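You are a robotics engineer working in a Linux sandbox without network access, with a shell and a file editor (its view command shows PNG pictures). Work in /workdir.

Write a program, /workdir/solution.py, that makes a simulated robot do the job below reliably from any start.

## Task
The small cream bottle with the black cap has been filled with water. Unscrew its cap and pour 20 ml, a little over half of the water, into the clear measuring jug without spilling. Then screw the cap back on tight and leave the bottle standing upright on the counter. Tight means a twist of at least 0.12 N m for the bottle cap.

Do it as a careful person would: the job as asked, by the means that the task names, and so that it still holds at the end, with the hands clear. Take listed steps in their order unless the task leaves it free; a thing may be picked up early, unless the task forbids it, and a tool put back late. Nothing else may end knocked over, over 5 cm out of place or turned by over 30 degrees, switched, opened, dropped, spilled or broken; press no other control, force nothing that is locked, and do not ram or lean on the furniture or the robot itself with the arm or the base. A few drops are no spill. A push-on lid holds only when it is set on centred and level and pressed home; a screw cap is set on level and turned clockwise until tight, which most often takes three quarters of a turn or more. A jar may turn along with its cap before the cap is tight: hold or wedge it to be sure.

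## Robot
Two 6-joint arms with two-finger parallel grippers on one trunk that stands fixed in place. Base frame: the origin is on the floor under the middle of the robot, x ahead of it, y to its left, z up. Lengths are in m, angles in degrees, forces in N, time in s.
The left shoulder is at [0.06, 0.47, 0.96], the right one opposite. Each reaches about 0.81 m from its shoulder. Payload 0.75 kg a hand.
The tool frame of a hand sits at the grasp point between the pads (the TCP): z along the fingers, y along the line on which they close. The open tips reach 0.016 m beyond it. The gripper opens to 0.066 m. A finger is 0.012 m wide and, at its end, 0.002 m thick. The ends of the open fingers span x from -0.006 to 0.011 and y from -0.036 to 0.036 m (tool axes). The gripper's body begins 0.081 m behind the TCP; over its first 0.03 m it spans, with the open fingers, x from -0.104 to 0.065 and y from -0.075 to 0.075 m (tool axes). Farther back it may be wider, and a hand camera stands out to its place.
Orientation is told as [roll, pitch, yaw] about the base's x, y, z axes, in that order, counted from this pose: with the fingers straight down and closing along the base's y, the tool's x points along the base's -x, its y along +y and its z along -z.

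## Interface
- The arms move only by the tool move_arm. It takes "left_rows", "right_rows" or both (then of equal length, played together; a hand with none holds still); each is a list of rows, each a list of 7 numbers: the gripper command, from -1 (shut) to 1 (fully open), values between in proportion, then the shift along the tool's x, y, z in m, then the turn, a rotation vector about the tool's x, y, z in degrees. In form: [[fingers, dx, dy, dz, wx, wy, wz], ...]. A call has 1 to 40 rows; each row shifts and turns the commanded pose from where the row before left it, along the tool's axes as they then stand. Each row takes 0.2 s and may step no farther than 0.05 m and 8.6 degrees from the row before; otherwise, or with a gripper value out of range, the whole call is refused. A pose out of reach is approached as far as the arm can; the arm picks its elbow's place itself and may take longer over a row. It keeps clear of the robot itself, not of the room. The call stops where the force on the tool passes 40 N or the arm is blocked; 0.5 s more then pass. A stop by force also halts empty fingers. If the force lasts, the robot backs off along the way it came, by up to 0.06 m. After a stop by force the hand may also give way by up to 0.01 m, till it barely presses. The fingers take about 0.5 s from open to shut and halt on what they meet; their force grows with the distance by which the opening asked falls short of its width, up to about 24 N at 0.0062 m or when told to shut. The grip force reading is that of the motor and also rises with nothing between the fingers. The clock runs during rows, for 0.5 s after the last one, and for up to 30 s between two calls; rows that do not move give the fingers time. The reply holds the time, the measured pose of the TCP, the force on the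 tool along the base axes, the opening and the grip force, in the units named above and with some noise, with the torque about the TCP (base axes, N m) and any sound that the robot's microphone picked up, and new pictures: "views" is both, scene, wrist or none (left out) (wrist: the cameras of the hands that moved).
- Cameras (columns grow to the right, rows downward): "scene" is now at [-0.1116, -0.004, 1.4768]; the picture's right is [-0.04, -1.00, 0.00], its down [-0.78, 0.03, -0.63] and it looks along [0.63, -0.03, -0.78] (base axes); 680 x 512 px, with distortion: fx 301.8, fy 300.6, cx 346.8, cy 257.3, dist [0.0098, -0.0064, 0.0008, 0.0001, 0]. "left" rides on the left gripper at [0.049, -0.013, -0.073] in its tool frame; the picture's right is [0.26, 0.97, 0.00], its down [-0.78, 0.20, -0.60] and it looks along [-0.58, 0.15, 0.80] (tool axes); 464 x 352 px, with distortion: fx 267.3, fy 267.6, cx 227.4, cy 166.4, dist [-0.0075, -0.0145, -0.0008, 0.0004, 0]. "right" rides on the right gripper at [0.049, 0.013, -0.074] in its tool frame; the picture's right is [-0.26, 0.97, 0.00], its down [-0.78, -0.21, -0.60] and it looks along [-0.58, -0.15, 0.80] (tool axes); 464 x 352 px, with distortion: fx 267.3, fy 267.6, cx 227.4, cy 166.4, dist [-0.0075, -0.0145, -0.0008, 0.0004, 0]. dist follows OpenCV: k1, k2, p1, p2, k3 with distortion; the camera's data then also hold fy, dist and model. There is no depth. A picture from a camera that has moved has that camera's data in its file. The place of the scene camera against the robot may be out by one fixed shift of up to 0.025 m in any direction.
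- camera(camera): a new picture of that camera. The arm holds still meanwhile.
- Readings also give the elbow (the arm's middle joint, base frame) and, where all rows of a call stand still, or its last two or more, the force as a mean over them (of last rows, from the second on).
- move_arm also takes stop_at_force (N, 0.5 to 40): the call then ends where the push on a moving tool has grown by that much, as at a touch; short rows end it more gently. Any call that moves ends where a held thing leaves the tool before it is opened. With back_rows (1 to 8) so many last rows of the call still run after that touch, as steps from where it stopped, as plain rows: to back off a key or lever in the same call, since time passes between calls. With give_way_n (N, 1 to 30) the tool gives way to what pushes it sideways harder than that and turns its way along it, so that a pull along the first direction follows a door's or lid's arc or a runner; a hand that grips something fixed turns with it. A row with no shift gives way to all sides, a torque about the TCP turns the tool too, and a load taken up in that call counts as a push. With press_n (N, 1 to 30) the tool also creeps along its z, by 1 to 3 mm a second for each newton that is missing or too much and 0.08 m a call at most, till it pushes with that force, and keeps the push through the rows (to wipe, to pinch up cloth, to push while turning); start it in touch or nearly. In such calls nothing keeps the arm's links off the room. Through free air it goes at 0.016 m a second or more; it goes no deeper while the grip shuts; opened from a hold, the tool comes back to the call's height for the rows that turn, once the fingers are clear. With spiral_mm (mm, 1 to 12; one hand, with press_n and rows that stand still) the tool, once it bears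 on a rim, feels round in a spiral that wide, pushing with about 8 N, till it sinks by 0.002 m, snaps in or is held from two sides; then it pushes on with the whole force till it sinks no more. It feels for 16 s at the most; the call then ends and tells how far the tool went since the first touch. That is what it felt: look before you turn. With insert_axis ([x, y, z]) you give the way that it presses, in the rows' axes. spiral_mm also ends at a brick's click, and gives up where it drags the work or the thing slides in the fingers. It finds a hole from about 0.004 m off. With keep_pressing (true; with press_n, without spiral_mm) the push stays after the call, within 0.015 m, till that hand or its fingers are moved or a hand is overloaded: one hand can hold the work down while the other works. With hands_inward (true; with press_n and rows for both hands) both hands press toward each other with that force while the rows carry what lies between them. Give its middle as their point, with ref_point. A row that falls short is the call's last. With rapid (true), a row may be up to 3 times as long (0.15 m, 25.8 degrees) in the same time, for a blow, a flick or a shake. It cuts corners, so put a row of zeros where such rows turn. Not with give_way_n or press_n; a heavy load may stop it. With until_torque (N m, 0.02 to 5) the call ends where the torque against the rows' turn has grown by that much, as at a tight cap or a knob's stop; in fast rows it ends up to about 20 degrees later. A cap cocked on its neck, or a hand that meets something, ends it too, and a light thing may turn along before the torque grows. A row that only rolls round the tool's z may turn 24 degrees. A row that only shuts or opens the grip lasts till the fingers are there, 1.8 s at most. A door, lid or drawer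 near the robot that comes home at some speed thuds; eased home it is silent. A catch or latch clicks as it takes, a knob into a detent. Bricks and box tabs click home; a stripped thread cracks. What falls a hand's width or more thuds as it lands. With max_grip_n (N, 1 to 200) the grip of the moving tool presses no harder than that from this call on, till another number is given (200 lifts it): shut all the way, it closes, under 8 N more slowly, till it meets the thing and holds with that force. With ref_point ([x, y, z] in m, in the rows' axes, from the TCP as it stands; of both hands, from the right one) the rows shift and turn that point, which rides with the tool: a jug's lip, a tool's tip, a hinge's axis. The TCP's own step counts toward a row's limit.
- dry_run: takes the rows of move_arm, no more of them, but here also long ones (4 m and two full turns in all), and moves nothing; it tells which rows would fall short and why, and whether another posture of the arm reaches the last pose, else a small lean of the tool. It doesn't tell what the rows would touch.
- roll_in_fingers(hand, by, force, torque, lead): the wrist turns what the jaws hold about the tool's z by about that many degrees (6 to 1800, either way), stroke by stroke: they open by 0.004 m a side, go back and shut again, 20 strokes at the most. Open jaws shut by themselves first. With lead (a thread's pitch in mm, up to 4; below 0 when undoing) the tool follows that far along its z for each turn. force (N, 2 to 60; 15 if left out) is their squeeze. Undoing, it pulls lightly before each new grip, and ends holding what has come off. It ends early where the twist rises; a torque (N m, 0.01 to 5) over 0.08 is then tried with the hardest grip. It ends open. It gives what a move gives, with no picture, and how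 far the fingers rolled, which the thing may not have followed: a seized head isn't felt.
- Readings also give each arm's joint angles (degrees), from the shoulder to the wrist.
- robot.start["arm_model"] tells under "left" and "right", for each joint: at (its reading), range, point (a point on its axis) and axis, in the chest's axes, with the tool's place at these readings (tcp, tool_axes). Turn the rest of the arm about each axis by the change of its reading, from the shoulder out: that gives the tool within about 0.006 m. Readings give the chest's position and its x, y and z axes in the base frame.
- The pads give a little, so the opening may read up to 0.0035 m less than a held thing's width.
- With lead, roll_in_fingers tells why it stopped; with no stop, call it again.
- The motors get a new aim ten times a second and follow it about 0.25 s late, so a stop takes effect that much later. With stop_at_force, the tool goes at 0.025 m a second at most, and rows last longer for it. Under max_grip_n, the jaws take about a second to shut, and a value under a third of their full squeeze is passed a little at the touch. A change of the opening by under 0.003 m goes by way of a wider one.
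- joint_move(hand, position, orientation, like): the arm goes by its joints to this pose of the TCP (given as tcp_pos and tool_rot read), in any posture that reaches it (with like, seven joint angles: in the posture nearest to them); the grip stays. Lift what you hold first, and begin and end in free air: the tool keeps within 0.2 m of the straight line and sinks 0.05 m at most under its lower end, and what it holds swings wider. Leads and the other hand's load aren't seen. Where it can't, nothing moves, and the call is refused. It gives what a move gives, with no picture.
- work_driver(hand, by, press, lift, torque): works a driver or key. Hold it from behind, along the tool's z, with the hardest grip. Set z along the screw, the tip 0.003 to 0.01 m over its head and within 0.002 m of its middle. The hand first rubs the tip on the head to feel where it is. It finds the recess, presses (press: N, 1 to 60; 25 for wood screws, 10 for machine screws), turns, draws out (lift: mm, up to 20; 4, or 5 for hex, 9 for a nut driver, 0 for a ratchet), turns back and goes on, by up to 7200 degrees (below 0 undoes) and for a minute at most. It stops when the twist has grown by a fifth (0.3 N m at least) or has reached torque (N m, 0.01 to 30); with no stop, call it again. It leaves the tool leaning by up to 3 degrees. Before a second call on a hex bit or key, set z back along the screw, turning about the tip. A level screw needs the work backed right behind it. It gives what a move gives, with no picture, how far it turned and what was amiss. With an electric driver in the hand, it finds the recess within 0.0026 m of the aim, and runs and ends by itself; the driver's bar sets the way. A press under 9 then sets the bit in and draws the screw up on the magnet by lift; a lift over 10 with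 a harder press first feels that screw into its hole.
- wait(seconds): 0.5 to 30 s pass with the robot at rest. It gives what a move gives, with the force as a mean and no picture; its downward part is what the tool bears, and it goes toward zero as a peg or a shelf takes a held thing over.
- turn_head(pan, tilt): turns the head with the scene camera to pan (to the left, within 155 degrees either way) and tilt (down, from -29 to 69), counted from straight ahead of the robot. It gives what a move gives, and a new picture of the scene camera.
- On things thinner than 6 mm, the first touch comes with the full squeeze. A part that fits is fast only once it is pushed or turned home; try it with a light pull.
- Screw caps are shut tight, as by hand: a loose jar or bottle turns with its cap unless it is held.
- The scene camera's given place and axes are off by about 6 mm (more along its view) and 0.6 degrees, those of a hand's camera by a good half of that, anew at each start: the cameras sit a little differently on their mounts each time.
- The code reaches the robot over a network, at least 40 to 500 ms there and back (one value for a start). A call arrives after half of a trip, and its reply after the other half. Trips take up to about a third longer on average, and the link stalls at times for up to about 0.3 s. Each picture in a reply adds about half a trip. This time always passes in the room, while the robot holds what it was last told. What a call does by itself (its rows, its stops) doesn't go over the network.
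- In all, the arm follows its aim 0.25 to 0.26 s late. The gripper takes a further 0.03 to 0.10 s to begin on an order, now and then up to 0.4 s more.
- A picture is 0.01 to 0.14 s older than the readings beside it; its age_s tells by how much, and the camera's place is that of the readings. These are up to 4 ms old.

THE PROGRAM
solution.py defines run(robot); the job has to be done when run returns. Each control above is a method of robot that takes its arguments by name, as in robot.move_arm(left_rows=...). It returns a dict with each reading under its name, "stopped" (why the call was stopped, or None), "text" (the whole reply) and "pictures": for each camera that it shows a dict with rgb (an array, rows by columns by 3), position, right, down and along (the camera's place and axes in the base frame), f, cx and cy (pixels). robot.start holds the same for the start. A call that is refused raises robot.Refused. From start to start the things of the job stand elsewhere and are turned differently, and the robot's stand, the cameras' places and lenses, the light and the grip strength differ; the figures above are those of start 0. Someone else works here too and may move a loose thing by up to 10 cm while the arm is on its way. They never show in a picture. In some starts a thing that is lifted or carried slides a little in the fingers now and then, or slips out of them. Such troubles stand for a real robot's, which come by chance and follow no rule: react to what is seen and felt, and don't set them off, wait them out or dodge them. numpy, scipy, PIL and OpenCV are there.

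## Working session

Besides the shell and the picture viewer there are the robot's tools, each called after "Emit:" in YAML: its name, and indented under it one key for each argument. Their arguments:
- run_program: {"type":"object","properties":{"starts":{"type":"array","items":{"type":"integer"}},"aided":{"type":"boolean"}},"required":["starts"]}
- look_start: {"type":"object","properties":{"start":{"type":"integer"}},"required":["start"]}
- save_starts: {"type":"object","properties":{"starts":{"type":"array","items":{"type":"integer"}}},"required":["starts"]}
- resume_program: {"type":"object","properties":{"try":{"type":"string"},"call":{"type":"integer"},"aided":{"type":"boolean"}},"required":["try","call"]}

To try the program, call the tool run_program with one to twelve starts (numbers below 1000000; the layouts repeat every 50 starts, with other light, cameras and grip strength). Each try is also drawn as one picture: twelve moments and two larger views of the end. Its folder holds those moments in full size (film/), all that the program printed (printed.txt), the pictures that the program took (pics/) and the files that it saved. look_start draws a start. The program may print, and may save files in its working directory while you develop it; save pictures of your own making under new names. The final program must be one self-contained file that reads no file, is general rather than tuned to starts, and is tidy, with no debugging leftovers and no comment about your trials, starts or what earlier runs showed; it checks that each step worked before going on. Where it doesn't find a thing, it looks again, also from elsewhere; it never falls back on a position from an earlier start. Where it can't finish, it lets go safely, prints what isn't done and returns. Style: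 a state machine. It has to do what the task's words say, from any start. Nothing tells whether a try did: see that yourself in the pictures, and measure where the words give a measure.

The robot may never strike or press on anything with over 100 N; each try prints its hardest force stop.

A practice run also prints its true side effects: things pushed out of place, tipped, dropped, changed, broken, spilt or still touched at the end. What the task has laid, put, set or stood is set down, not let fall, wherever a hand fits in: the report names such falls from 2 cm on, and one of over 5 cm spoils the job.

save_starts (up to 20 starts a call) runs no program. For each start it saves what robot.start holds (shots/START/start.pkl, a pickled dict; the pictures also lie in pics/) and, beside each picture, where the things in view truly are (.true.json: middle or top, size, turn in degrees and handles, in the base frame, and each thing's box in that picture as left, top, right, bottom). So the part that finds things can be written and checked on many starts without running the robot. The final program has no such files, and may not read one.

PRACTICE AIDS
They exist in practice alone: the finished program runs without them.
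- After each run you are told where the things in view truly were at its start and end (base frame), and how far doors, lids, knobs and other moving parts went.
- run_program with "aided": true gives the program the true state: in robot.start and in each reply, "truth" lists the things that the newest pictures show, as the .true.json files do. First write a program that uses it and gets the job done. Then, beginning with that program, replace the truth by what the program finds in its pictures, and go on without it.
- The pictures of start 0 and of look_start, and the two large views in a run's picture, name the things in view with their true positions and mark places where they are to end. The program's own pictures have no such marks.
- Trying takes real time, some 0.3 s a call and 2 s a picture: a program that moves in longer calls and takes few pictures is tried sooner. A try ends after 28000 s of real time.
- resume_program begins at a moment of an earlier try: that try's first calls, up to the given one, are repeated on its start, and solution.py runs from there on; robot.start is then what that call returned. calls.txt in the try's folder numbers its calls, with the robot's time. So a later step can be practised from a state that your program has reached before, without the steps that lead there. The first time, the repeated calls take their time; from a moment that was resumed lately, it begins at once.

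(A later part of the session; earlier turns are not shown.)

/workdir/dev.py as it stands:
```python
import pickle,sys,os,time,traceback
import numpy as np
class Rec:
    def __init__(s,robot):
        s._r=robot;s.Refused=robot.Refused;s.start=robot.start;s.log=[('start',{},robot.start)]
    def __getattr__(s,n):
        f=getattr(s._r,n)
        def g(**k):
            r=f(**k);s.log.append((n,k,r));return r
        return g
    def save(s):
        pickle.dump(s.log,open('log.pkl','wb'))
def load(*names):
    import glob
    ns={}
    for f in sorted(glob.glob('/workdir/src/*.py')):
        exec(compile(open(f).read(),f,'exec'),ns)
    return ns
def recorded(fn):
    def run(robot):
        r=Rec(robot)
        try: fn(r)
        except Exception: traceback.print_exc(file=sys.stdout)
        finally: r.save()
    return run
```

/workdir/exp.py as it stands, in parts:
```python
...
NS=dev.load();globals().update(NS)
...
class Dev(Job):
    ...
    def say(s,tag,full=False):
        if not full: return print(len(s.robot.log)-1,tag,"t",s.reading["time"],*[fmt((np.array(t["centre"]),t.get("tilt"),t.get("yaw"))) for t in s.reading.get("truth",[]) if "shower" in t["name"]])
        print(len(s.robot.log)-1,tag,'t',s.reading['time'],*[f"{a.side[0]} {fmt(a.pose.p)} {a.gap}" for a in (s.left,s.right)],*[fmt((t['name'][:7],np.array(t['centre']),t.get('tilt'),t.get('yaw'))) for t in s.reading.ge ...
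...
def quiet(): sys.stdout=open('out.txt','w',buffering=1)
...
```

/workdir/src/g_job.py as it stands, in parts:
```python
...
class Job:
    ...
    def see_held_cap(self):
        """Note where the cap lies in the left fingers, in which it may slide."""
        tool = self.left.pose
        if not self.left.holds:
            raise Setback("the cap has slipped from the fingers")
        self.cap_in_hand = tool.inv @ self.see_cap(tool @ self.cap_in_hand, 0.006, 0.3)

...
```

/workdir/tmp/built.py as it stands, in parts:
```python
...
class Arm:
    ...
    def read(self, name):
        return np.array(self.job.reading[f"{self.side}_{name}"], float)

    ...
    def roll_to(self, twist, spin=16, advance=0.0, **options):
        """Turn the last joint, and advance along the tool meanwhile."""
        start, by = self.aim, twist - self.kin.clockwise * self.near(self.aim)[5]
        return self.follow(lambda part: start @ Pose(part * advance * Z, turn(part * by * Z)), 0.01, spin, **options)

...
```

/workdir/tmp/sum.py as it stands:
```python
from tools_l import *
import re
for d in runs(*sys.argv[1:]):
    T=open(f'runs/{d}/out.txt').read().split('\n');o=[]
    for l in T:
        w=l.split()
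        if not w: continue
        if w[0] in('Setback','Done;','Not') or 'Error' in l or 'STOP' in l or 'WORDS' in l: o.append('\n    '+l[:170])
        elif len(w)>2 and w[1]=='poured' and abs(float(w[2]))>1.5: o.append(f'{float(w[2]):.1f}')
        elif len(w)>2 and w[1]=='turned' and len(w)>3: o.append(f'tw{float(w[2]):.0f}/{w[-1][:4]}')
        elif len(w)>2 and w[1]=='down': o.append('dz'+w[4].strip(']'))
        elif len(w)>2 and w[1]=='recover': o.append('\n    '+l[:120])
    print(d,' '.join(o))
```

Emit:
run_program:
  starts: [55,56,53,29,67,68,69,70]

```text
start 55: the program ran to its end; ended at 611 s after 335 calls; force stops 0; side effects: none; picture: runs/035_start55/film.png
truly, at the start (base frame, m): shower gel bottle middle [0.496, 0.012, 0.845], turned -160.0 degrees; measuring jug middle [0.509, -0.359, 0.872], turned 88.0 degrees; bottle cap middle [0.496, 0.012, 0.886], turned -160.0 degrees
truly, at the end (base frame, m): shower gel bottle middle [0.454, 0.094, 0.845], turned 171.0 degrees; measuring jug middle [0.509, -0.359, 0.872], turned 88.0 degrees; cleaning cloth middle [0.736, -0.396, 0.818]; round tray middle [0.742, -0.395, 0.815], turned -90.0 degrees

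start 56: the program ran to its end; ended at 439 s after 262 calls; force stops 0; side effects: none; picture: runs/035_start56/film.png
truly, at the start (base frame, m): shower gel bottle middle [0.328, 0.206, 0.845], turned -133.0 degrees; measuring jug middle [0.414, 0.003, 0.872], turned 154.0 degrees; bottle cap middle [0.328, 0.206, 0.886], turned -133.0 degrees
truly, at the end (base frame, m): shower gel bottle middle [0.328, 0.199, 0.845], turned 161.0 degrees; measuring jug middle [0.414, 0.003, 0.872], turned 154.0 degrees; bottle cap middle [0.328, 0.199, 0.886], turned 60.0 degrees; cleaning cloth middle [0.686, -0.245, 0.818]; round tray middle [0.692, -0.245, 0.815], turned -90.0 degrees

start 53: the program ran to its end; ended at 578 s after 322 calls; force stops 0; side effects: none; picture: runs/035_start53/film.png
truly, at the start (base frame, m): shower gel bottle middle [0.477, 0.129, 0.845], turned -114.0 degrees; measuring jug middle [0.36, -0.007, 0.872], turned 134.0 degrees; bottle cap middle [0.477, 0.129, 0.886], turned -114.0 degrees
truly, at the end (base frame, m): shower gel bottle middle [0.503, 0.159, 0.845], turned 169.0 degrees; measuring jug middle [0.36, -0.007, 0.872], turned 134.0 degrees; cleaning cloth middle [0.686, -0.245, 0.818]; round tray middle [0.692, -0.245, 0.815], turned -90.0 degrees
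truly, parts that move: basin stopper slides from 0 (shut) to 13 (open) mm: 13 at the start, 13 to 13 on the way, 13 at the end

start 29: the program ran to its end; ended at 510 s after 251 calls; force stops 0; side effects: none; picture: runs/035_start29/film.png
truly, at the start (base frame, m): shower gel bottle middle [0.446, 0.226, 0.845], turned -101.0 degrees; measuring jug middle [0.363, -0.162, 0.872], turned -107.0 degrees; bottle cap middle [0.446, 0.226, 0.886], turned -101.0 degrees
truly, at the end (base frame, m): shower gel bottle middle [0.456, 0.216, 0.845], turned 178.0 degrees; measuring jug middle [0.363, -0.162, 0.872], turned -107.0 degrees; bottle cap middle [0.456, 0.216, 0.886], turned 70.0 degrees
truly, parts that move: towel ring turns from 0 (shut) to 100 (open) degrees: 0 at the start, 0 to 0 on the way, 0 at the end

start 67: the program ran to its end; ended at 551 s after 315 calls; force stops 0; side effects: none; picture: runs/035_start67/film.png
truly, at the start (base frame, m): shower gel bottle middle [0.296, 0.31, 0.845], turned 57.0 degrees; measuring jug middle [0.381, -0.052, 0.872], turned 72.0 degrees; bottle cap middle [0.296, 0.31, 0.886], turned 57.0 degrees
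truly, at the end (base frame, m): shower gel bottle middle [0.306, 0.313, 0.845], turned 159.0 degrees; measuring jug middle [0.381, -0.052, 0.872], turned 72.0 degrees; bottle cap middle [0.306, 0.313, 0.886], turned 54.0 degrees

start 68: the program ran to its end; ended at 558 s after 320 calls; force stops 0; side effects: gel/cap was dropped, not set down; gel was dropped, not set down; picture: runs/035_start68/film.png
truly, at the start (base frame, m): shower gel bottle middle [0.427, 0.289, 0.845], turned -13.0 degrees; measuring jug middle [0.487, -0.128, 0.872], turned 112.0 degrees; bottle cap middle [0.427, 0.289, 0.886], turned -13.0 degrees
truly, at the end (base frame, m): shower gel bottle middle [0.405, 0.251, 0.845], turned -177.0 degrees; measuring jug middle [0.487, -0.128, 0.872], turned 112.0 degrees; bottle cap middle [0.405, 0.251, 0.886], turned 76.0 degrees

start 69: the program ran to its end; ended at 479 s after 282 calls; force stops 0; side effects: none; picture: runs/035_start69/film.png
truly, at the start (base frame, m): shower gel bottle middle [0.347, 0.208, 0.845], turned -92.0 degrees; measuring jug middle [0.326, -0.124, 0.872], turned 175.0 degrees; bottle cap middle [0.347, 0.208, 0.886], turned -92.0 degrees
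truly, at the end (base frame, m): shower gel bottle middle [0.342, 0.193, 0.845], turned 167.0 degrees; measuring jug middle [0.326, -0.124, 0.872], turned 175.0 degrees; bottle cap middle [0.342, 0.193, 0.886], turned 62.0 degrees

start 70: the program ran to its end; ended at 511 s after 321 calls; force stops 0; side effects: none; picture: runs/035_start70/film.png
truly, at the start (base frame, m): shower gel bottle middle [0.469, 0.08, 0.845], turned 76.0 degrees; measuring jug middle [0.401, -0.169, 0.872], turned 8.0 degrees; bottle cap middle [0.469, 0.08, 0.886], turned 76.0 degrees
truly, at the end (base frame, m): shower gel bottle middle [0.453, 0.1, 0.845], turned 168.0 degrees; measuring jug middle [0.401, -0.169, 0.872], turned 8.0 degrees; cleaning cloth middle [0.736, -0.295, 0.818]; round tray middle [0.742, -0.295, 0.815], turned -90.0 degrees
truly, parts that move: towel ring turns from 0 (shut) to 100 (open) degrees: 0 at the start, 0 to 0 on the way, 0 at the end
```

```bash
cd /workdir; ./py tmp/sum.py 035; cat runs/035_start68/out.txt | cut -c1-170 | head -70; cat runs/035_start68/printed.txt | tail
```

```text
035_start29 5.6 13.1 17.9 19.9 tw-43/0.29 dz0.200 
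    Done; about 20 ml were poured.
035_start53 3.8 10.9 16.5 19.4 20.5 tw-43/0.29 dz0.5 
    Done; about 21 ml were poured.
035_start55 5.2 11.9 17.4 19.6 tw-40/0.27 dz-0.2 
    Done; about 20 ml were poured.
035_start56 3.3 10.0 16.3 18.8 20.1 tw-49/0.28 dz-0.2 
    Done; about 20 ml were poured.
035_start67 4.8 10.0 18.5 20.9 tw-39/0.36 dz-0.9 
    Done; about 21 ml were poured.
035_start68 
    28 move_arm STOP stopped in row 10 (left hand): the held thing left the tool; the commanded pose is now the measured one 
    Setback in carry: the left arm was stopped: stopped in row 10 (left hand): the held thing left the tool; the commanded pose is now the measured one. 
    30 recover False False t 48.4 7.0 14.3 18.0 20.0 tw-42/0.25 dz0.8 
    Done; about 20 ml were poured.
035_start69 1.6 7.0 14.9 18.0 19.8 tw-43/0.25 dz-2.8 
    Done; about 20 ml were poured.
035_start70 3.5 9.1 17.4 19.8 tw-43/0.30 dz-1.2 
    Done; about 20 ml were poured.
6 == survey t 7.5
7 jug [0.490 -0.126 0.800] -0.009226
10 bottle [418.8 305.8 892.5][0.000 0.000 1.000] [433.9 293.5 888.3][0.000 -0.075 0.997]
10 == pick_up t 18.2
11 jug [0.490 -0.126 0.800] -0.009226
11 style (0 0)
16 cap [3.8 -0.5 70.2][0.002 -0.079 -0.997] 0.9333
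20 cap [1.2 -4.0 29.9][-0.030 -0.071 -0.997] 0.9444
24 cap [0.290 -2.369 -0.288][0.008 -0.068 -0.998] 0.9889
25 gap 0.0227
27 cap [1.183 -0.485 -1.302][0.043 -0.053 -0.998] 1
27 == carry t 42.3
28 move_arm STOP stopped in row 10 (left hand): the held thing left the tool; the commanded pose is now the measured one
Setback in carry: the left arm was stopped: stopped in row 10 (left hand): the held thing left the tool; the commanded pose is now the measured one.
28 == recover t 45.6
30 recover False False t 48.4
34 == survey t 56.3
35 jug [0.490 -0.126 0.800] -0.009226
38 bottle [424.3 297.6 892.5][0.000 0.000 1.000] [439.5 285.7 889.6][-0.019 -0.072 0.997]
38 == pick_up t 65.6
39 jug [0.490 -0.126 0.800] -0.009226
39 style (0 0)
44 cap [2.2 -0.8 71.4][-0.040 -0.071 -0.997] 0.9
48 cap [-0.2 -4.9 28.8][-0.013 -0.076 -0.997] 0.9222
52 cap [-0.298 -2.241 0.075][-0.002 -0.068 -0.998] 0.9556
53 gap 0.0224
55 cap [0.503 -0.558 -0.840][0.033 -0.061 -0.998] 1
55 == carry t 89.8
60 cap [0.554 -0.532 -0.857][0.038 -0.058 -0.998] 1
60 == hand_over t 98.8
64 side [-49.5 23.1 122.7][-1.000 0.016 0.010] 0.9714
68 side [-54.0 -3.9 84.2][-1.000 0.022 -0.002] 1
72 side [-51.1 0.0 49.2][-0.999 -0.000 0.037] 1
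80 window 171.2
85 gap 0.0269
88 == unscrew t 146.2
93 cap [1.4 1.7 31.3][-0.030 0.067 -0.997] 0.8556
99 cap [0.8 0.2 18.5][0.006 -0.011 -1.000] 0.8111
106 cap [-0.260 -1.523 1.230][-0.001 0.008 -1.000] 0.8111
109 cap [0.609 0.483 0.432][-0.010 0.004 -1.000] 0.8778
111 gap 0.0226
115 own [-0.473 0.184 0.940][-0.009 -0.000 -1.000]
115 neck [2.2 -0.8 -28.2][0.009 -0.005 1.000] 0.8246
117 level 59.2 0.3064 [-52.8 0.4 -0.7][-1.000 0.024 0.005] 0.9423 0.0269
117 == go_to_jug t 193.4
120 no jug
122 hand error [8.4 2.2 0.0]
122 == measure t 208.1
123 level 60.4 0.3838 [-53.0 0.4 -0.7][-1.000 0.026 -0.004] 0.7917 0.0269
123 poured -0.7602
123 == pour t 208.1
127 jug [0.490 -0.126 0.800] -0.009226
129 tilt 79.0 t 223.1
131 == measure t 228.9
132 level 60 0.4047 [-53.0 0.4 -0.8][-1.000 0.024 -0.006] 0.8125 0.0269
132 poured -0.5068
132 == pour t 228.9
133 jug [0.490 -0.126 0.800] -0.009226
135 tilt 83.5 t 239.3
137 == measure t 245.1
138 level 57.2 0.3995 [-52.8 0.2 -0.7][-1.000 0.015 0.002] 0.7931 0.0268
138 poured 1.267
138 == pour t 245.1
139 jug [0.490 -0.126 0.800] -0.009226
141 tilt 88.0 t 256.4
143 == measure t 262.2
144 level 48.2 0.2574 [-50.4 0.1 -1.9][-1.000 0.011 0.003] 0.8646 0.0266
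144 poured 6.968
144 == pour t 262.2
145 jug [0.490 -0.126 0.800] -0.009226
```

View /workdir/runs/035_start68/film.png

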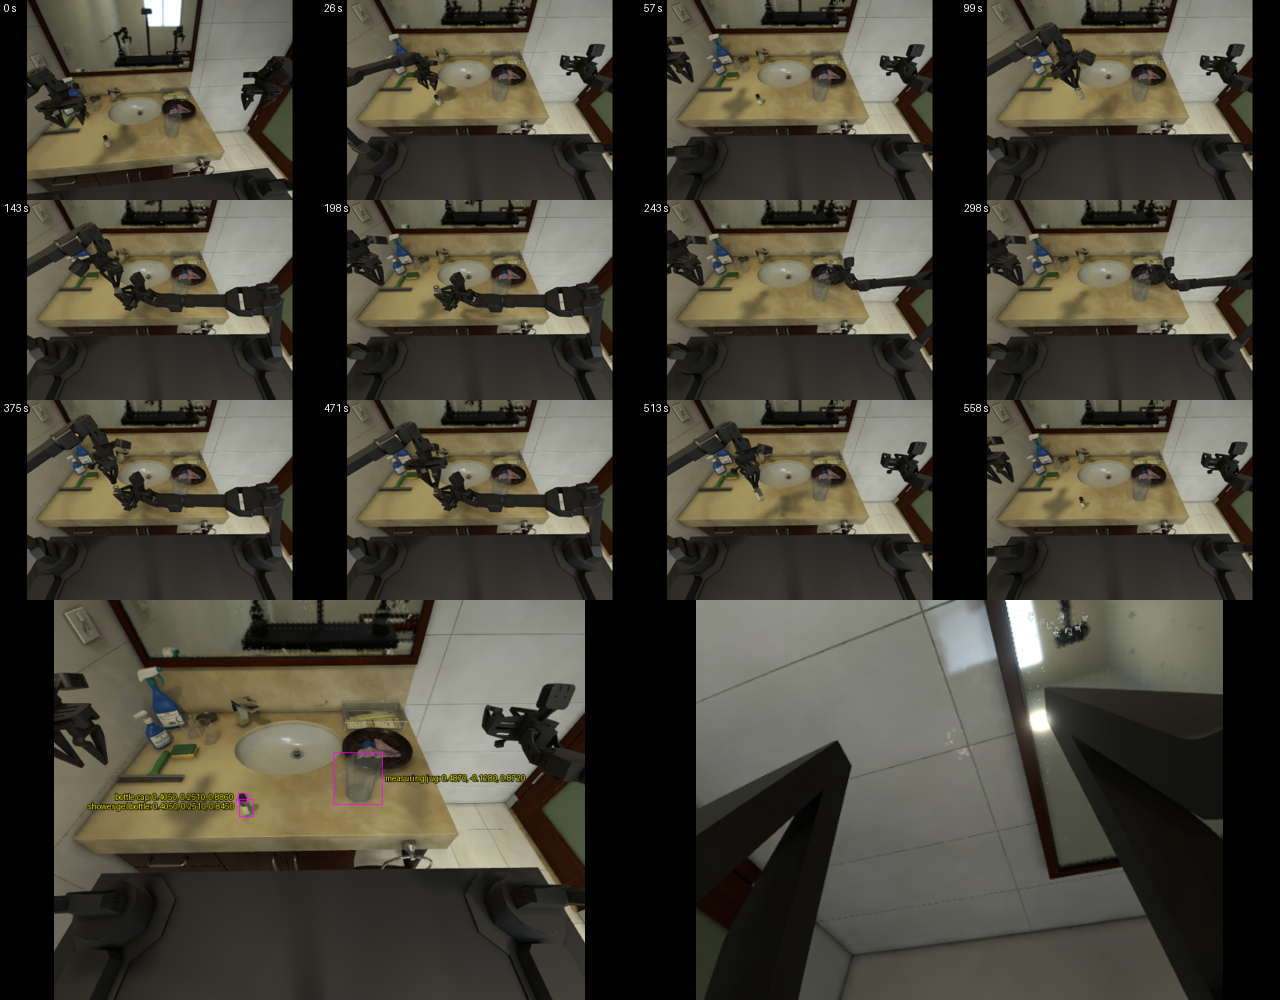

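```bash
cd /workdir; tail -22 runs/035_start68/out.txt | cut -c1-200; cat tmp/tr.py; ./py tmp/tr.py 035_start68 24 31; ls runs/035_start68; ls runs/035_start68/film; grep -l "left the tool" runs/*/out.txt
```

```text
221 turned 164.2
222 == tighten t 402.4
227 cap [0.210 -0.153 -1.256][-0.027 0.058 -0.998] 0.8222
231 cap [-0.982 0.299 2.051][-0.018 0.010 -1.000] 0.7444
239 gap 0.0225
275 turned -42 0.06912 [0.000 0.000 0.021 0.026 0.029 -0.005 0.008 0.013 0.017 0.051 0.051 0.154 0.096 0.163 0.182 0.179 0.158 0.241 0.212 0.169 0.212 0.210 0.188 0.245 0.248 0.167 0.198 0.207 0.168 0
277 == take_back t 483.4
283 cap [0.5 -0.1 20.7][-0.032 0.058 -0.998] 0.8222
287 cap [-0.034 -0.146 2.424][-0.005 0.009 -1.000] 0.8
289 cap [-0.822 -0.217 2.557][-0.003 0.006 -1.000] 0.7889
290 gap 0.0224
295 cap [-0.350 0.145 2.371][0.013 0.011 -1.000] 1
295 == put_down t 509.5
296 jug [0.490 -0.126 0.800] -0.009226
297 spot [0.405 0.260 0.895]
312 down [4.0 -3.2 0.8] [-5.3 -2.7 -4.1 -3.9 -4.4 -4.1 -4.3 -1.9 -0.3]
312 touch t 544.8
315 cap [-0.7 -7.0 2.7][-0.029 -0.072 -0.997] 0.9778
317 cap [-6.0 -2.8 45.9][-0.012 -0.076 -0.997] 1
317 == withdraw t 550.5
320 == done t 557.8
Done; about 20 ml were poured.
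from tools_l import *
d,a,b=sys.argv[1],int(sys.argv[2]),int(sys.argv[3]);L=log(d)
for i in range(a,b+1):
    st=state(L,i);f=lambda x:' '.join(f'{1000*y:6.1f}' for y in x)
    print(i,L[i][0][:6],'L',f(st['left_tcp_pos']),'aim',f(st['aims']['left'][0]-np.array(st['left_tcp_pos'])),'F',st['left_ft_force'],'R',f(st['right_tcp_pos']),f"{1000*(st['aims']['right'][0][2]-st['right_tcp_pos'][2]):.1f}",st['left_finger_gap'],st['right_finger_gap'])
24 camera L  429.3  290.8  892.3 aim    2.8   -1.0    7.8 F [-1.6, -1.4, 0.6] R  479.7 -469.6 1124.8 5.3 0.05 0.0657
25 move_a L  429.4  290.8  892.3 aim    2.7   -1.0    7.8 F [-3.8, 0.9, -0.1] R  479.7 -469.6 1124.8 5.3 0.0227 0.0657
26 move_a L  427.7  291.4  929.0 aim    4.4   -1.6   21.1 F [-1.0, 0.0, -10.6] R  479.8 -469.6 1124.7 5.4 0.0227 0.0657
27 camera L  427.7  291.4  929.0 aim    4.4   -1.6   21.1 F [-1.0, 0.0, -10.6] R  479.8 -469.6 1124.7 5.4 0.0227 0.0657
28 move_a L  428.4  291.4 1068.0 aim   -2.2    1.2   19.3 F [-5.1, 2.9, -4.2] R  479.7 -469.8 1124.4 5.7 0.0001 0.0657
29 wait L  428.4  291.4 1068.1 aim    0.0    0.0   -0.1 F [-4.3, 3.3, -2.8] R  479.7 -469.8 1124.3 5.8 0.0001 0.0657
30 turn_h L  428.4  291.4 1068.2 aim    0.0    0.0   -0.2 F [-4.1, 3.1, -2.8] R  479.6 -469.8 1124.2 5.9 0.0001 0.0657
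31 move_a L  428.2  291.6 1068.5 aim   -0.9    0.8    9.7 F [-0.2, -0.3, -7.2] R  479.6 -469.8 1124.2 5.9 0.0001 0.0657
calls.txt
film
film.png
log.pkl
out.txt
pics
printed.txt
solution.py
00_0s.png
01_26s.png
02_57s.png
03_99s.png
04_143s.png
05_198s.png
06_243s.png
07_298s.png
08_375s.png
09_471s.png
10_513s.png
11_558s.png
runs/008_start2/out.txt
runs/020_start15/out.txt
runs/033_start106/out.txt
runs/034_start102/out.txt
runs/034_start106/out.txt
runs/035_start68/out.txt
```

```bash
cd /workdir; cat > tmp/slide.py <<'EOF'
import glob,re
import numpy as np
for f in sorted(glob.glob('runs/0[23]*/out.txt')):
    T=open(f).read().split('\n');o=[];last=None;seq=[]
    for l in T:
        m=re.match(r'(\d+) cap \[([^\]]*)\]',l)
        if m: last=np.array(m.group(2).split(),float)
        if ' gap ' in l and last is not None and len(seq)==0: seq=[last]
        if ('== carry' in l or '== hand_over' in l) and 0<len(seq)<3: seq.append(last)
        if 'left the tool' in l and 'STOP' in l: o.append('LOST '+l[:40])
    if len(seq)==3:
        d=np.diff(np.array(seq),axis=0)
        if np.abs(d[:,2]).max()>2.0 or o: print(f[5:-8],np.round(seq[0],1),np.round(d,1).tolist(),o)
    elif o: print(f[5:-8],o)
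EOF
./py tmp/slide.py; grep -n "left the tool" -B6 -A6 runs/020_start15/out.txt | cut -c1-150; grep -n "left the tool" -B4 -A3 runs/008_start2/out.txt | cut -c1-150
```

```text
020_start15 ['LOST 30 move_arm STOP stopped in row 10 (left']
020_start6 [ 1.  -0.9  0.5] [[0.9, 0.8, 12.0], [-0.3, 0.1, 0.3]] []
022_start16 [-0.1  1.3 -0.1] [[0.7, -1.1, 6.4], [0.2, -0.1, -0.2]] []
028_start27 [-0.6 -1.2 -0.3] [[0.4, 1.5, -0.6], [0.5, -0.1, 10.8]] []
033_start102 [-6.   2.3  1.3] [[-0.1, -2.4, 2.3], [-0.3, 0.0, 0.6]] []
033_start103 [-6.6 -0.3  3.4] [[-0.8, 1.3, 3.8], [-0.4, -0.2, 1.0]] []
033_start106 [-1.9 -1.8  2.7] [[-2.1, 2.2, 1.2], [-0.1, -0.1, 0.4]] ['LOST 46 move_arm STOP stopped in row 10 (left']
034_start102 [-6.4  1.3  0.8] [[-1.2, -1.1, 2.9], [1.5, 0.2, 1.4]] ['LOST 53 move_arm STOP stopped in row 8 (left ']
034_start106 [-4.5 -1.4  3.4] [[0.2, 1.8, 0.6], [-4.2, -5.0, -1.2]] ['LOST 50 move_arm STOP stopped in row 9 (left ', 'LOST 78 move_arm STOP stopped in row 1 (left ', 'LOST 104 move_arm STOP stopped in row 10 (lef']
034_start108 [-9.6 -0.2  9.2] [[-1.2, 1.1, 3.4], [0.0, 0.0, 0.0]] []
035_start68 [ 0.3 -2.4 -0.3] [[0.9, 1.9, -1.0], [-0.7, -0.1, 0.5]] ['LOST 28 move_arm STOP stopped in row 10 (left']
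6-9 jug [0.385 -0.154 0.800] -0.01208
7-9 style (0 0)
8-14 cap [2.8 -0.8 71.6][-0.023 0.023 -0.999] 0.9
9-18 cap [0.4 0.2 30.1][-0.003 0.023 -1.000] 0.9778
10-28 cap [1.083 0.466 0.966][0.014 0.024 -1.000] 0.9778
11-29 gap 0.0222
12:30 move_arm STOP stopped in row 10 (left hand): the held thing left the tool; the commanded pose is now the measured one
13-Traceback (most recent call last):
14-  File "/workdir/dev.py", line 22, in run
15-    try: fn(r)
16-         ~~^^^
17-  File "solution.py", line 8, in run
18-    while s!='done': s=getattr(j,s)();j.mark(s)
--
25-           ~~~~~~~~~~~^^^^^^^^^^^^^^^^^^^^^^^^^^^^^^^^^^^^^^^^^^^^^^^^^^^^^^^^^^^^^^
26-  File "/workdir/src/b_arm.py", line 114, in follow
27-    return self.play(poses + poses[-1:], **options)
28-           ~~~~~~~~~^^^^^^^^^^^^^^^^^^^^^^^^^^^^^^^
29-  File "/workdir/src/b_arm.py", line 102, in play
30-    raise Setback(f"the {self.side} arm was stopped: {reply['stopped']}")
31:Setback: the left arm was stopped: stopped in row 10 (left hand): the held thing left the tool; the commanded pose is now the measured one
1:move_arm STOP stopped in row 5 (left hand): the held thing left the tool; the commanded pose is now the measured one
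2-86 tilt 70 l [0.3085 0.2331 1.1401] [  0.    0.8 -43.8] F[-4.   2.6 -2.1] T[0.09 0.04 0.04] gap 0.0 22.2
3-      r [ 0.4312 -0.2024  1.0354] [-89.7 -21.1 126.1] F[ 1.9  3.  -7.1] T[ 0.29 -0.28 -0.07] gap 0.0263 28.2
4-      [('shower g', [0.439, -0.214, 1.034], 67, 178.0, {}), ('measurin', [0.398, -0.151, 0.872], 0, 75.0, {}), ('bottle c', [0.431, -0.176, 1.05], 6
```

```bash
cd /workdir; cat > solution.py <<'EOF'
import sys;sys.path.insert(0,'/workdir')
import exp,dev
from exp import *
class Short(Dev):
    def close_in(s,cap,backs,*a):
        return Dev.close_in(s,cap,backs[:-1]+(-0.006,),*a)
    def hand_over(s):
        s.left.roll_to(135);s.see_held_cap();s.left.roll_to(-135);s.see_held_cap();s.left.roll_to(0)
        s.say('held',True)
        s.closure='tight'
        return 'put_down'
@dev.recorded
def run(robot):
    exp.quiet()
    NS['Job']=Short
    NS['run'](robot)
EOF
```

```text
(no output)
```

Emit:
run_program:
  starts: [68,15,6,16,27,71]
  aided: true

```text
start 68: the program ran to its end; ended at 117 s after 65 calls; force stops 0; side effects: none; picture: runs/036_start68/film.png
truly, at the start (base frame, m): shower gel bottle middle [0.427, 0.289, 0.845], turned -13.0 degrees; measuring jug middle [0.487, -0.128, 0.872], turned 112.0 degrees; bottle cap middle [0.427, 0.289, 0.886], turned -13.0 degrees
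truly, at the end (base frame, m): shower gel bottle middle [0.419, 0.274, 0.845], turned -16.0 degrees; measuring jug middle [0.487, -0.128, 0.872], turned 112.0 degrees; bottle cap middle [0.419, 0.274, 0.886], turned -16.0 degrees
truly, parts that move: top drawer slides from 0 (shut) to 380 (open) mm: 0 at the start, 0 to 0 on the way, 0 at the end

start 15: the program ran to its end; ended at 124 s after 64 calls; force stops 0; side effects: none; picture: runs/036_start15/film.png
truly, at the start (base frame, m): shower gel bottle middle [0.356, 0.245, 0.845], turned 132.0 degrees; measuring jug middle [0.364, -0.169, 0.872], turned 165.0 degrees; bottle cap middle [0.356, 0.245, 0.886], turned 132.0 degrees
truly, at the end (base frame, m): shower gel bottle middle [0.364, 0.242, 0.845], turned 133.0 degrees; measuring jug middle [0.364, -0.169, 0.872], turned 165.0 degrees; bottle cap middle [0.364, 0.242, 0.886], turned 133.0 degrees; cleaning cloth middle [0.686, -0.295, 0.818]; round tray middle [0.692, -0.295, 0.815], turned -90.0 degrees

start 6: the program ran to its end; ended at 116 s after 69 calls; force stops 0; side effects: none; picture: runs/036_start6/film.png
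truly, at the start (base frame, m): shower gel bottle middle [0.328, 0.206, 0.845], turned -133.0 degrees; measuring jug middle [0.414, 0.003, 0.872], turned 154.0 degrees; bottle cap middle [0.328, 0.206, 0.886], turned -133.0 degrees
truly, at the end (base frame, m): shower gel bottle middle [0.33, 0.201, 0.845], turned -133.0 degrees; measuring jug middle [0.414, 0.003, 0.872], turned 154.0 degrees; bottle cap middle [0.33, 0.201, 0.886], turned -133.0 degrees; cleaning cloth middle [0.686, -0.245, 0.818]; round tray middle [0.692, -0.245, 0.815], turned -90.0 degrees

start 16: the program ran to its end; ended at 111 s after 64 calls; force stops 0; side effects: none; picture: runs/036_start16/film.png
truly, at the start (base frame, m): shower gel bottle middle [0.285, 0.218, 0.845], turned 21.0 degrees; measuring jug middle [0.357, -0.165, 0.872], turned -119.0 degrees; bottle cap middle [0.285, 0.218, 0.886], turned 21.0 degrees
truly, at the end (base frame, m): shower gel bottle middle [0.288, 0.214, 0.845], turned 21.0 degrees; measuring jug middle [0.357, -0.165, 0.872], turned -119.0 degrees; bottle cap middle [0.288, 0.214, 0.886], turned 21.0 degrees; cleaning cloth middle [0.636, -0.195, 0.818]; round tray middle [0.642, -0.195, 0.815], turned -90.0 degrees

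start 27: the program ran to its end; ended at 149 s after 69 calls; force stops 0; side effects: none; picture: runs/036_start27/film.png
truly, at the start (base frame, m): shower gel bottle middle [0.504, 0.249, 0.845], turned 142.0 degrees; measuring jug middle [0.419, -0.157, 0.872], turned 24.0 degrees; bottle cap middle [0.504, 0.249, 0.886], turned 142.0 degrees
truly, at the end (base frame, m): shower gel bottle middle [0.48, 0.193, 0.845], turned 141.0 degrees; measuring jug middle [0.419, -0.157, 0.872], turned 24.0 degrees; bottle cap middle [0.48, 0.193, 0.886], turned 141.0 degrees

start 71: the program ran to its end; ended at 126 s after 66 calls; force stops 0; side effects: none; picture: runs/036_start71/film.png
truly, at the start (base frame, m): shower gel bottle middle [0.379, 0.187, 0.845], turned 35.0 degrees; measuring jug middle [0.313, -0.146, 0.872], turned 42.0 degrees; bottle cap middle [0.379, 0.187, 0.886], turned 35.0 degrees
truly, at the end (base frame, m): shower gel bottle middle [0.374, 0.178, 0.845], turned 33.0 degrees; measuring jug middle [0.313, -0.146, 0.872], turned 42.0 degrees; cleaning cloth middle [0.636, -0.245, 0.818]; bottle cap middle [0.374, 0.178, 0.886], turned 33.0 degrees; round tray middle [0.642, -0.245, 0.815], turned -90.0 degrees
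```

```bash
cd /workdir; for s in 68 15 6 16 27 71; do echo "-- $s"; sed -n '/style/,$p' runs/036_start$s/out.txt | grep -v "jug\|spot\|withdraw\|done" | sed -n '4,20p' | cut -c1-130; done
```

```text
-- 68
24 cap [1.2 -2.8 -6.3][0.007 -0.069 -0.998] 1
25 gap 0.0223
27 cap [1.7 -0.6 -7.0][0.034 -0.044 -0.998] 1
27 == carry t 42.1 ([0.424 0.291 0.882] 3 -14)
32 cap [1.6 -0.5 -6.9][0.031 -0.037 -0.999] 1
32 == hand_over t 51.3 ([0.278 0.185 1.085] 4 -92)
34 cap [1.2 -0.4 -6.7][0.011 -0.035 -0.999] 1
36 cap [1.1 -0.5 -6.6][0.007 -0.041 -0.999] 0.9412
37 held t 63.1 l [0.283 0.185 1.127] 0.0226 r [0.480 -0.470 1.124] 0.0657 (shower  [0.276 0.186 1.086] 2 -43) (measuri [0.487 -0.1
37 == put_down t 63.1 ([0.276 0.186 1.086] 2 -43)
57 down [4.6 -4.1 -8.2] [-4.3 -3.4 -3.8 -4.6 -4.8 -3.3 -4.4 -2.8 -4.8 -3.2 -0.4 0.1]
57 touch t 104.5 ([0.421 0.275 0.845] 3 -16)
60 cap [3.3 -4.1 -8.1][-0.001 -0.071 -0.997] 0.9667
62 cap [-3.6 0.1 32.6][-0.003 -0.069 -0.998] 0.9556
-- 15
24 cap [1.1 1.1 -5.6][0.014 0.020 -1.000] 0.9778
25 gap 0.0221
27 cap [1.1 0.4 -5.7][0.025 0.009 -1.000] 1
27 == carry t 45.8 ([0.353 0.247 0.883] 2 132)
32 cap [0.9 0.4 -5.5][0.022 0.007 -1.000] 1
32 == hand_over t 55.2 ([0.287 0.190 1.083] 1 69)
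34 cap [0.2 0.5 -5.2][-0.007 0.009 -1.000] 1
36 cap [0.5 0.5 -5.3][-0.001 0.009 -1.000] 1
37 held t 67.8 l [0.283 0.184 1.125] 0.0221 r [0.480 -0.470 1.123] 0.0661 (shower  [0.286 0.190 1.082] 1 119) (measuri [0.364 -0.1
37 == put_down t 67.8 ([0.286 0.190 1.082] 1 119)
56 down [4.3 -2.4 -6.8] [-3.2 -5.0 -3.1 -3.9 -5.0 -3.4 -3.3 -4.5 -4.1 -1.6 -0.1]
56 touch t 109.2 ([0.365 0.242 0.845] 1 133)
59 cap [1.8 0.8 -5.4][-0.027 0.021 -0.999] 0.9778
61 cap [-3.7 0.6 38.6][-0.000 0.018 -1.000] 0.9889
-- 6
28 cap [1.3 -2.2 -5.1][0.021 -0.042 -0.999] 0.9778
29 gap 0.0225
31 cap [1.8 -0.3 -5.6][0.030 -0.028 -0.999] 1
31 == carry t 45.4 ([0.326 0.208 0.884] 2 -134)
36 cap [1.6 -0.2 -5.5][0.027 -0.026 -0.999] 0.9804
36 == hand_over t 53.5 ([0.283 0.189 1.083] 3 168)
38 cap [0.7 -0.1 -4.9][-0.014 -0.024 -1.000] 1
40 cap [1.1 -0.2 -5.1][0.001 -0.029 -1.000] 1
41 held t 64.6 l [0.286 0.184 1.125] 0.0225 r [0.480 -0.470 1.123] 0.0658 (shower  [0.282 0.189 1.083] 2 -142) (measuri [0.414 0.0
41 == put_down t 64.6 ([0.282 0.189 1.083] 2 -142)
61 down [3.8 -4.1 -7.2] [-4.9 -4.5 -2.8 -4.3 -3.4 -4.7 -4.4 -2.9 -4.5 -3.7 -0.1 0.0]
61 touch t 103.6 ([0.331 0.201 0.845] 2 -133)
64 cap [1.4 -2.3 -7.3][-0.007 -0.042 -0.999] 0.9778
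66 cap [-3.4 0.6 37.6][-0.003 -0.046 -0.999] 0.9778
-- 16
24 cap [-0.3 1.2 -5.7][-0.009 0.014 -1.000] 1
25 gap 0.0222
27 cap [-0.1 0.3 -5.9][0.000 0.007 -1.000] 1
27 == carry t 41.3 ([0.283 0.220 0.885] 2 21)
32 cap [-0.7 0.4 -5.6][-0.019 0.007 -1.000] 1
32 == hand_over t 49.7 ([0.286 0.183 1.087] 2 -31)
34 cap [-0.2 0.4 -6.3][-0.004 0.010 -1.000] 0.7843
36 cap [-0.8 0.3 -5.6][-0.026 -0.000 -1.000] 1
37 held t 61.3 l [0.284 0.185 1.128] 0.0222 r [0.480 -0.470 1.124] 0.066 (shower  [0.284 0.183 1.086] 1 19) (measuri [0.357 -0.165
37 == put_down t 61.3 ([0.284 0.183 1.086] 1 19)
56 down [4.3 -3.4 -7.3] [-3.3 -5.2 -3.2 -4.5 -4.2 -3.6 -4.2 -3.0 -5.8 -0.4 -0.1]
56 touch t 98.7 ([0.289 0.213 0.845] 2 21)
59 cap [0.8 1.0 -7.4][-0.027 0.010 -1.000] 1
61 cap [-2.6 -0.4 40.3][-0.027 0.022 -0.999] 0.9556
-- 27
29 cap [-0.3 -1.0 -6.2][-0.030 -0.007 -1.000] 0.9333
30 gap 0.0224
32 cap [-0.1 0.4 -6.4][-0.022 0.007 -1.000] 1
32 == carry t 59.8 ([0.502 0.251 0.877] 2 142)
36 cap [-0.5 0.2 -5.4][-0.030 0.003 -1.000] 1
36 == hand_over t 69.4 ([0.283 0.178 1.083] 1 71)
38 cap [-0.6 0.2 -5.6][-0.039 0.001 -0.999] 1
40 cap [-0.7 0.2 -5.4][-0.047 -0.002 -0.999] 1
41 held t 83.7 l [0.286 0.182 1.126] 0.0223 r [0.480 -0.470 1.123] 0.066 (shower  [0.281 0.177 1.083] 1 121) (measuri [0.419 -0.15
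41 == put_down t 83.7 ([0.281 0.177 1.083] 1 121)
61 down [3.9 -2.9 -7.0] [-3.0 -4.2 -4.4 -5.1 -2.0 -5.2 -3.4 -4.1 -3.4 -3.8 -0.1 -0.1]
61 touch t 131.8 ([0.481 0.193 0.845] 2 141)
64 cap [0.8 -1.1 -5.7][-0.048 -0.017 -0.999] 0.9778
66 cap [-3.3 -0.2 31.7][-0.034 -0.012 -0.999] 0.9556
-- 71
25 cap [0.6 -1.6 -6.6][0.012 -0.038 -0.999] 0.9556
26 gap 0.0223
28 cap [1.1 -0.3 -7.1][0.035 -0.026 -0.999] 1
28 == carry t 46.8 ([0.376 0.189 0.883] 2 34)
33 cap [0.3 -0.0 -6.4][0.010 -0.018 -1.000] 1
33 == hand_over t 56.2 ([0.281 0.186 1.086] 3 -27)
35 cap [-0.5 0.1 -6.1][-0.035 -0.011 -0.999] 1
37 cap [-0.1 0.1 -6.2][-0.016 -0.016 -1.000] 1
38 held t 68.8 l [0.283 0.185 1.124] 0.0222 r [0.480 -0.470 1.124] 0.066 (shower  [0.279 0.187 1.083] 2 22) (measuri [0.313 -0.146
38 == put_down t 68.8 ([0.279 0.187 1.083] 2 22)
58 down [3.3 -3.2 -8.6] [-4.2 -4.4 -3.9 -3.7 -5.0 -3.1 -4.1 -3.6 -5.6 -3.1 -0.1 -0.1]
58 touch t 112.0 ([0.376 0.178 0.845] 2 33)
61 cap [0.2 -3.1 -9.0][-0.025 -0.038 -0.999] 0.9889
63 cap [-3.7 -0.2 35.6][-0.029 -0.038 -0.999] 0.9556
```

```bash
cd /workdir; sed -i 's/(-0.006,)/(0,)/' solution.py
```

```text
(no output)
```

Emit:
run_program:
  starts: [68,15,6,16,27]
  aided: true

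```text
start 68: the program ran to its end; ended at 110 s after 64 calls; force stops 0; side effects: none; picture: runs/037_start68/film.png
truly, at the start (base frame, m): shower gel bottle middle [0.427, 0.289, 0.845], turned -13.0 degrees; measuring jug middle [0.487, -0.128, 0.872], turned 112.0 degrees; bottle cap middle [0.427, 0.289, 0.886], turned -13.0 degrees
truly, at the end (base frame, m): shower gel bottle middle [0.405, 0.275, 0.845], turned -18.0 degrees; measuring jug middle [0.487, -0.128, 0.872], turned 112.0 degrees; bottle cap middle [0.405, 0.275, 0.886], turned -18.0 degrees

start 15: the program ran to its end; ended at 126 s after 70 calls; force stops 0; side effects: none; picture: runs/037_start15/film.png
truly, at the start (base frame, m): shower gel bottle middle [0.356, 0.245, 0.845], turned 132.0 degrees; measuring jug middle [0.364, -0.169, 0.872], turned 165.0 degrees; bottle cap middle [0.356, 0.245, 0.886], turned 132.0 degrees
truly, at the end (base frame, m): shower gel bottle middle [0.362, 0.243, 0.845], turned 133.0 degrees; measuring jug middle [0.364, -0.169, 0.872], turned 165.0 degrees; bottle cap middle [0.362, 0.243, 0.886], turned 133.0 degrees; cleaning cloth middle [0.686, -0.295, 0.818]; round tray middle [0.692, -0.295, 0.815], turned -90.0 degrees

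start 6: the program ran to its end; ended at 100 s after 62 calls; force stops 0; side effects: none; picture: runs/037_start6/film.png
truly, at the start (base frame, m): shower gel bottle middle [0.328, 0.206, 0.845], turned -133.0 degrees; measuring jug middle [0.414, 0.003, 0.872], turned 154.0 degrees; bottle cap middle [0.328, 0.206, 0.886], turned -133.0 degrees
truly, at the end (base frame, m): shower gel bottle middle [0.329, 0.2, 0.845], turned -134.0 degrees; measuring jug middle [0.414, 0.003, 0.872], turned 154.0 degrees; bottle cap middle [0.329, 0.2, 0.886], turned -134.0 degrees; cleaning cloth middle [0.686, -0.245, 0.818]; round tray middle [0.692, -0.245, 0.815], turned -90.0 degrees

start 16: the program ran to its end; ended at 104 s after 63 calls; force stops 0; side effects: none; picture: runs/037_start16/film.png
truly, at the start (base frame, m): shower gel bottle middle [0.285, 0.218, 0.845], turned 21.0 degrees; measuring jug middle [0.357, -0.165, 0.872], turned -119.0 degrees; bottle cap middle [0.285, 0.218, 0.886], turned 21.0 degrees
truly, at the end (base frame, m): shower gel bottle middle [0.289, 0.214, 0.845], turned 22.0 degrees; measuring jug middle [0.357, -0.165, 0.872], turned -119.0 degrees; bottle cap middle [0.289, 0.214, 0.886], turned 22.0 degrees; cleaning cloth middle [0.636, -0.195, 0.818]; round tray middle [0.642, -0.195, 0.815], turned -90.0 degrees

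start 27: the program ran to its end; ended at 138 s after 66 calls; force stops 0; side effects: none; picture: runs/037_start27/film.png
truly, at the start (base frame, m): shower gel bottle middle [0.504, 0.249, 0.845], turned 142.0 degrees; measuring jug middle [0.419, -0.157, 0.872], turned 24.0 degrees; bottle cap middle [0.504, 0.249, 0.886], turned 142.0 degrees
truly, at the end (base frame, m): shower gel bottle middle [0.465, 0.193, 0.845], turned 135.0 degrees; measuring jug middle [0.419, -0.157, 0.872], turned 24.0 degrees; bottle cap middle [0.465, 0.193, 0.886], turned 135.0 degrees
```

```bash
cd /workdir; for s in 68 15 6 16 27; do echo "-- $s"; sed -n '/style/,$p' runs/037_start$s/out.txt | grep " cap \|STOP" | sed -n '3,7p' | cut -c1-130; done
```

```text
-- 68
24 cap [0.4 -3.1 -0.2][0.011 -0.067 -0.998] 0.9889
27 cap [1.124 -0.480 -1.263][0.045 -0.051 -0.998] 1
32 cap [1.300 -0.459 -1.384][0.055 -0.044 -0.998] 1
34 cap [0.613 -0.354 -0.914][0.028 -0.047 -0.999] 0.9434
36 cap [0.498 -0.388 -0.741][0.022 -0.051 -0.998] 1
-- 15
31 cap [2.788 0.468 1.327][0.018 0.021 -1.000] 0.9778
34 cap [3.1 0.2 1.0][0.034 0.006 -0.999] 1
39 cap [3.0 0.3 1.1][0.039 0.006 -0.999] 1
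41 cap [2.986 0.221 1.066][0.037 0.003 -0.999] 1
43 cap [2.869 0.262 1.221][0.031 0.004 -0.999] 1
-- 6
23 cap [0.835 -2.046 0.201][0.032 -0.044 -0.999] 0.9667
26 cap [1.446 -0.336 -0.445][0.054 -0.033 -0.998] 1
31 cap [1.583 -0.334 -0.532][0.063 -0.031 -0.998] 1
33 cap [1.128 -0.326 -0.158][0.049 -0.037 -0.998] 1
35 cap [1.213 -0.304 -0.230][0.049 -0.035 -0.998] 1
-- 16
24 cap [-1.420 0.786 -0.565][0.001 0.012 -1.000] 0.9778
27 cap [-0.695 0.122 -0.846][0.013 -0.001 -1.000] 1
32 cap [-0.900 0.166 -0.673][0.010 -0.001 -1.000] 1
34 cap [-1.093 0.248 -0.980][-0.007 0.004 -1.000] 0.8
36 cap [-1.208 0.132 -0.472][-0.006 -0.011 -1.000] 1
-- 27
27 cap [-1.016 -0.619 0.248][-0.056 -0.008 -0.998] 0.9444
30 cap [-0.246 0.154 -0.559][-0.017 -0.004 -1.000] 1
35 cap [0.191 0.072 -0.764][0.005 -0.008 -1.000] 1
37 cap [-0.257 0.192 -0.668][-0.020 -0.002 -1.000] 0.9216
39 cap [-0.332 0.113 -0.472][-0.022 -0.012 -1.000] 1
```

```bash
cd /workdir; cat > tmp/slide2.py <<'EOF'
import glob,re
import numpy as np
n=0
for f in sorted(glob.glob('runs/0[23]*/out.txt')):
    T=open(f).read().split('\n');own=[];bot=[]
    for l in T:
        m=re.match(r'(\d+) own \[([^\]]*)\]',l)
        if m: own.append(np.array(m.group(2).split(),float))
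        m=re.match(r'(\d+) level [^\[]*\[([^\]]*)\]\[([^\]]*)\]',l)
        if m: bot.append(np.array(m.group(2).split()+m.group(3).split(),float))
    if len(own)>2 and len(bot)>2:
        n+=1
        own=np.array(own);bot=np.array(bot)
        a,b=np.ptp(own,axis=0),np.ptp(bot,axis=0)
        if a.max()>2.5 or b[:3].max()>4.5 or any(k in f for k in('020_start6','022_start16','028_start27')): print(f[5:-8],a.round(1),b.round(2))
print(n)
EOF
./py tmp/slide2.py
```

```text
022_start16 [0.1 0.  0.1] [6.3  0.7  3.2  0.   0.   0.06]
022_start17 [0.2 0.1 0.2] [3.9  0.4  5.3  0.   0.03 0.03]
022_start18 [0.2 0.  0.1] [8.7  0.7  5.5  0.   0.04 0.04]
028_start27 [0.1 0.2 0.1] [2.1  0.7  5.9  0.   0.03 0.1 ]
028_start29 [0.2 0.1 0.2] [13.9   0.5   1.6   0.    0.02  0.05]
028_start57 [0.1 0.1 0. ] [5.1  1.9  4.5  0.   0.03 0.06]
035_start29 [0.2 0.1 0.1] [4.9  0.4  1.9  0.   0.01 0.04]
36
```

```bash
cd /workdir; grep " level \| tilt \|poured" runs/028_start29/out.txt | cut -c1-120;  grep " level " runs/022_start18/out.txt | cut -c1-120; grep " level " runs/035_start29/out.txt | cut -c1-120
```

```text
83 level 60.4 0.3443 [-52.7 0.2 -1.8][-1.000 0.023 -0.002] 0.8864 0.0269
96 level 60 0.2094 [-43.0 0.2 -2.4][-1.000 0.021 -0.004] 0.7059 0.0266
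96 poured 0.2534
103 tilt 79.0 t 221.1 ([0.422 -0.184 1.043] 66 127)
106 level 52.6 0.616 [-42.4 0.2 -2.8][-0.999 0.022 -0.023] 0.7821 0.0266
106 poured 4.941
109 tilt 83.5 t 240.2 ([0.424 -0.186 1.042] 67 128)
112 level 39.6 0.05737 [-39.2 0.2 -2.5][-1.000 0.022 0.005] 0.8395 0.0265
114 level 38.6 0.446 [-39.8 -0.2 -1.6][-1.000 0.009 0.025] 0.83 0.0265
114 poured 13.81
122 tilt 85.2 t 281.5 ([0.421 -0.190 1.043] 66 128)
125 level 35.6 0.7877 [-38.8 0.3 -3.2][-0.999 0.025 -0.019] 0.85 0.0265
125 poured 15.71
128 tilt 86.9 t 302.3 ([0.421 -0.190 1.043] 66 128)
131 level 29.2 0.8382 [-39.0 0.1 -2.7][-1.000 0.016 0.006] 0.9 0.0265
131 poured 19.76
133 level 28.6 0.6819 [-39.2 0.0 -2.4][-1.000 0.012 0.016] 0.86 0.0265
83 level 60.5 0.2863 [-54.5 -0.0 -2.1][-1.000 0.016 0.025] 0.907 0.026
94 level 60.9 0.3638 [-53.5 0.6 -6.5][-0.999 0.040 -0.011] 0.8605 0.0257
104 level 60.5 0.3794 [-53.3 0.7 -6.4][-0.999 0.040 -0.004] 0.8182 0.0257
113 level 48.5 0.2687 [-49.5 0.2 -7.4][-1.000 0.012 0.006] 0.8295 0.0257
123 level 30.5 0.5511 [-49.6 0.2 -7.3][-1.000 0.012 0.008] 0.85 0.0257
125 level 30.7 0.7778 [-45.8 0.0 -7.6][-1.000 0.003 0.009] 0.84 0.0257
89 level 60 0.3182 [-52.6 -0.2 -2.3][-1.000 0.009 -0.009] 0.9333 0.0268
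98 level 60 0.1786 [-52.5 -0.0 -2.3][-1.000 0.017 -0.011] 0.8043 0.0268
105 level 51.2 0.5172 [-52.1 0.1 -3.3][-1.000 0.012 -0.018] 0.7639 0.0267
111 level 39.4 0.2778 [-49.1 0.2 -3.0][-1.000 0.017 -0.006] 0.79 0.0267
117 level 31.8 0.3447 [-48.9 0.2 -3.3][-1.000 0.016 -0.012] 0.8 0.0267
123 level 28.6 0.4829 [-49.1 0.2 -3.1][-1.000 0.017 -0.008] 0.76 0.0267
125 level 26.4 0.4722 [-47.7 -0.2 -1.4][-1.000 0.013 0.027] 0.89 0.0267
```

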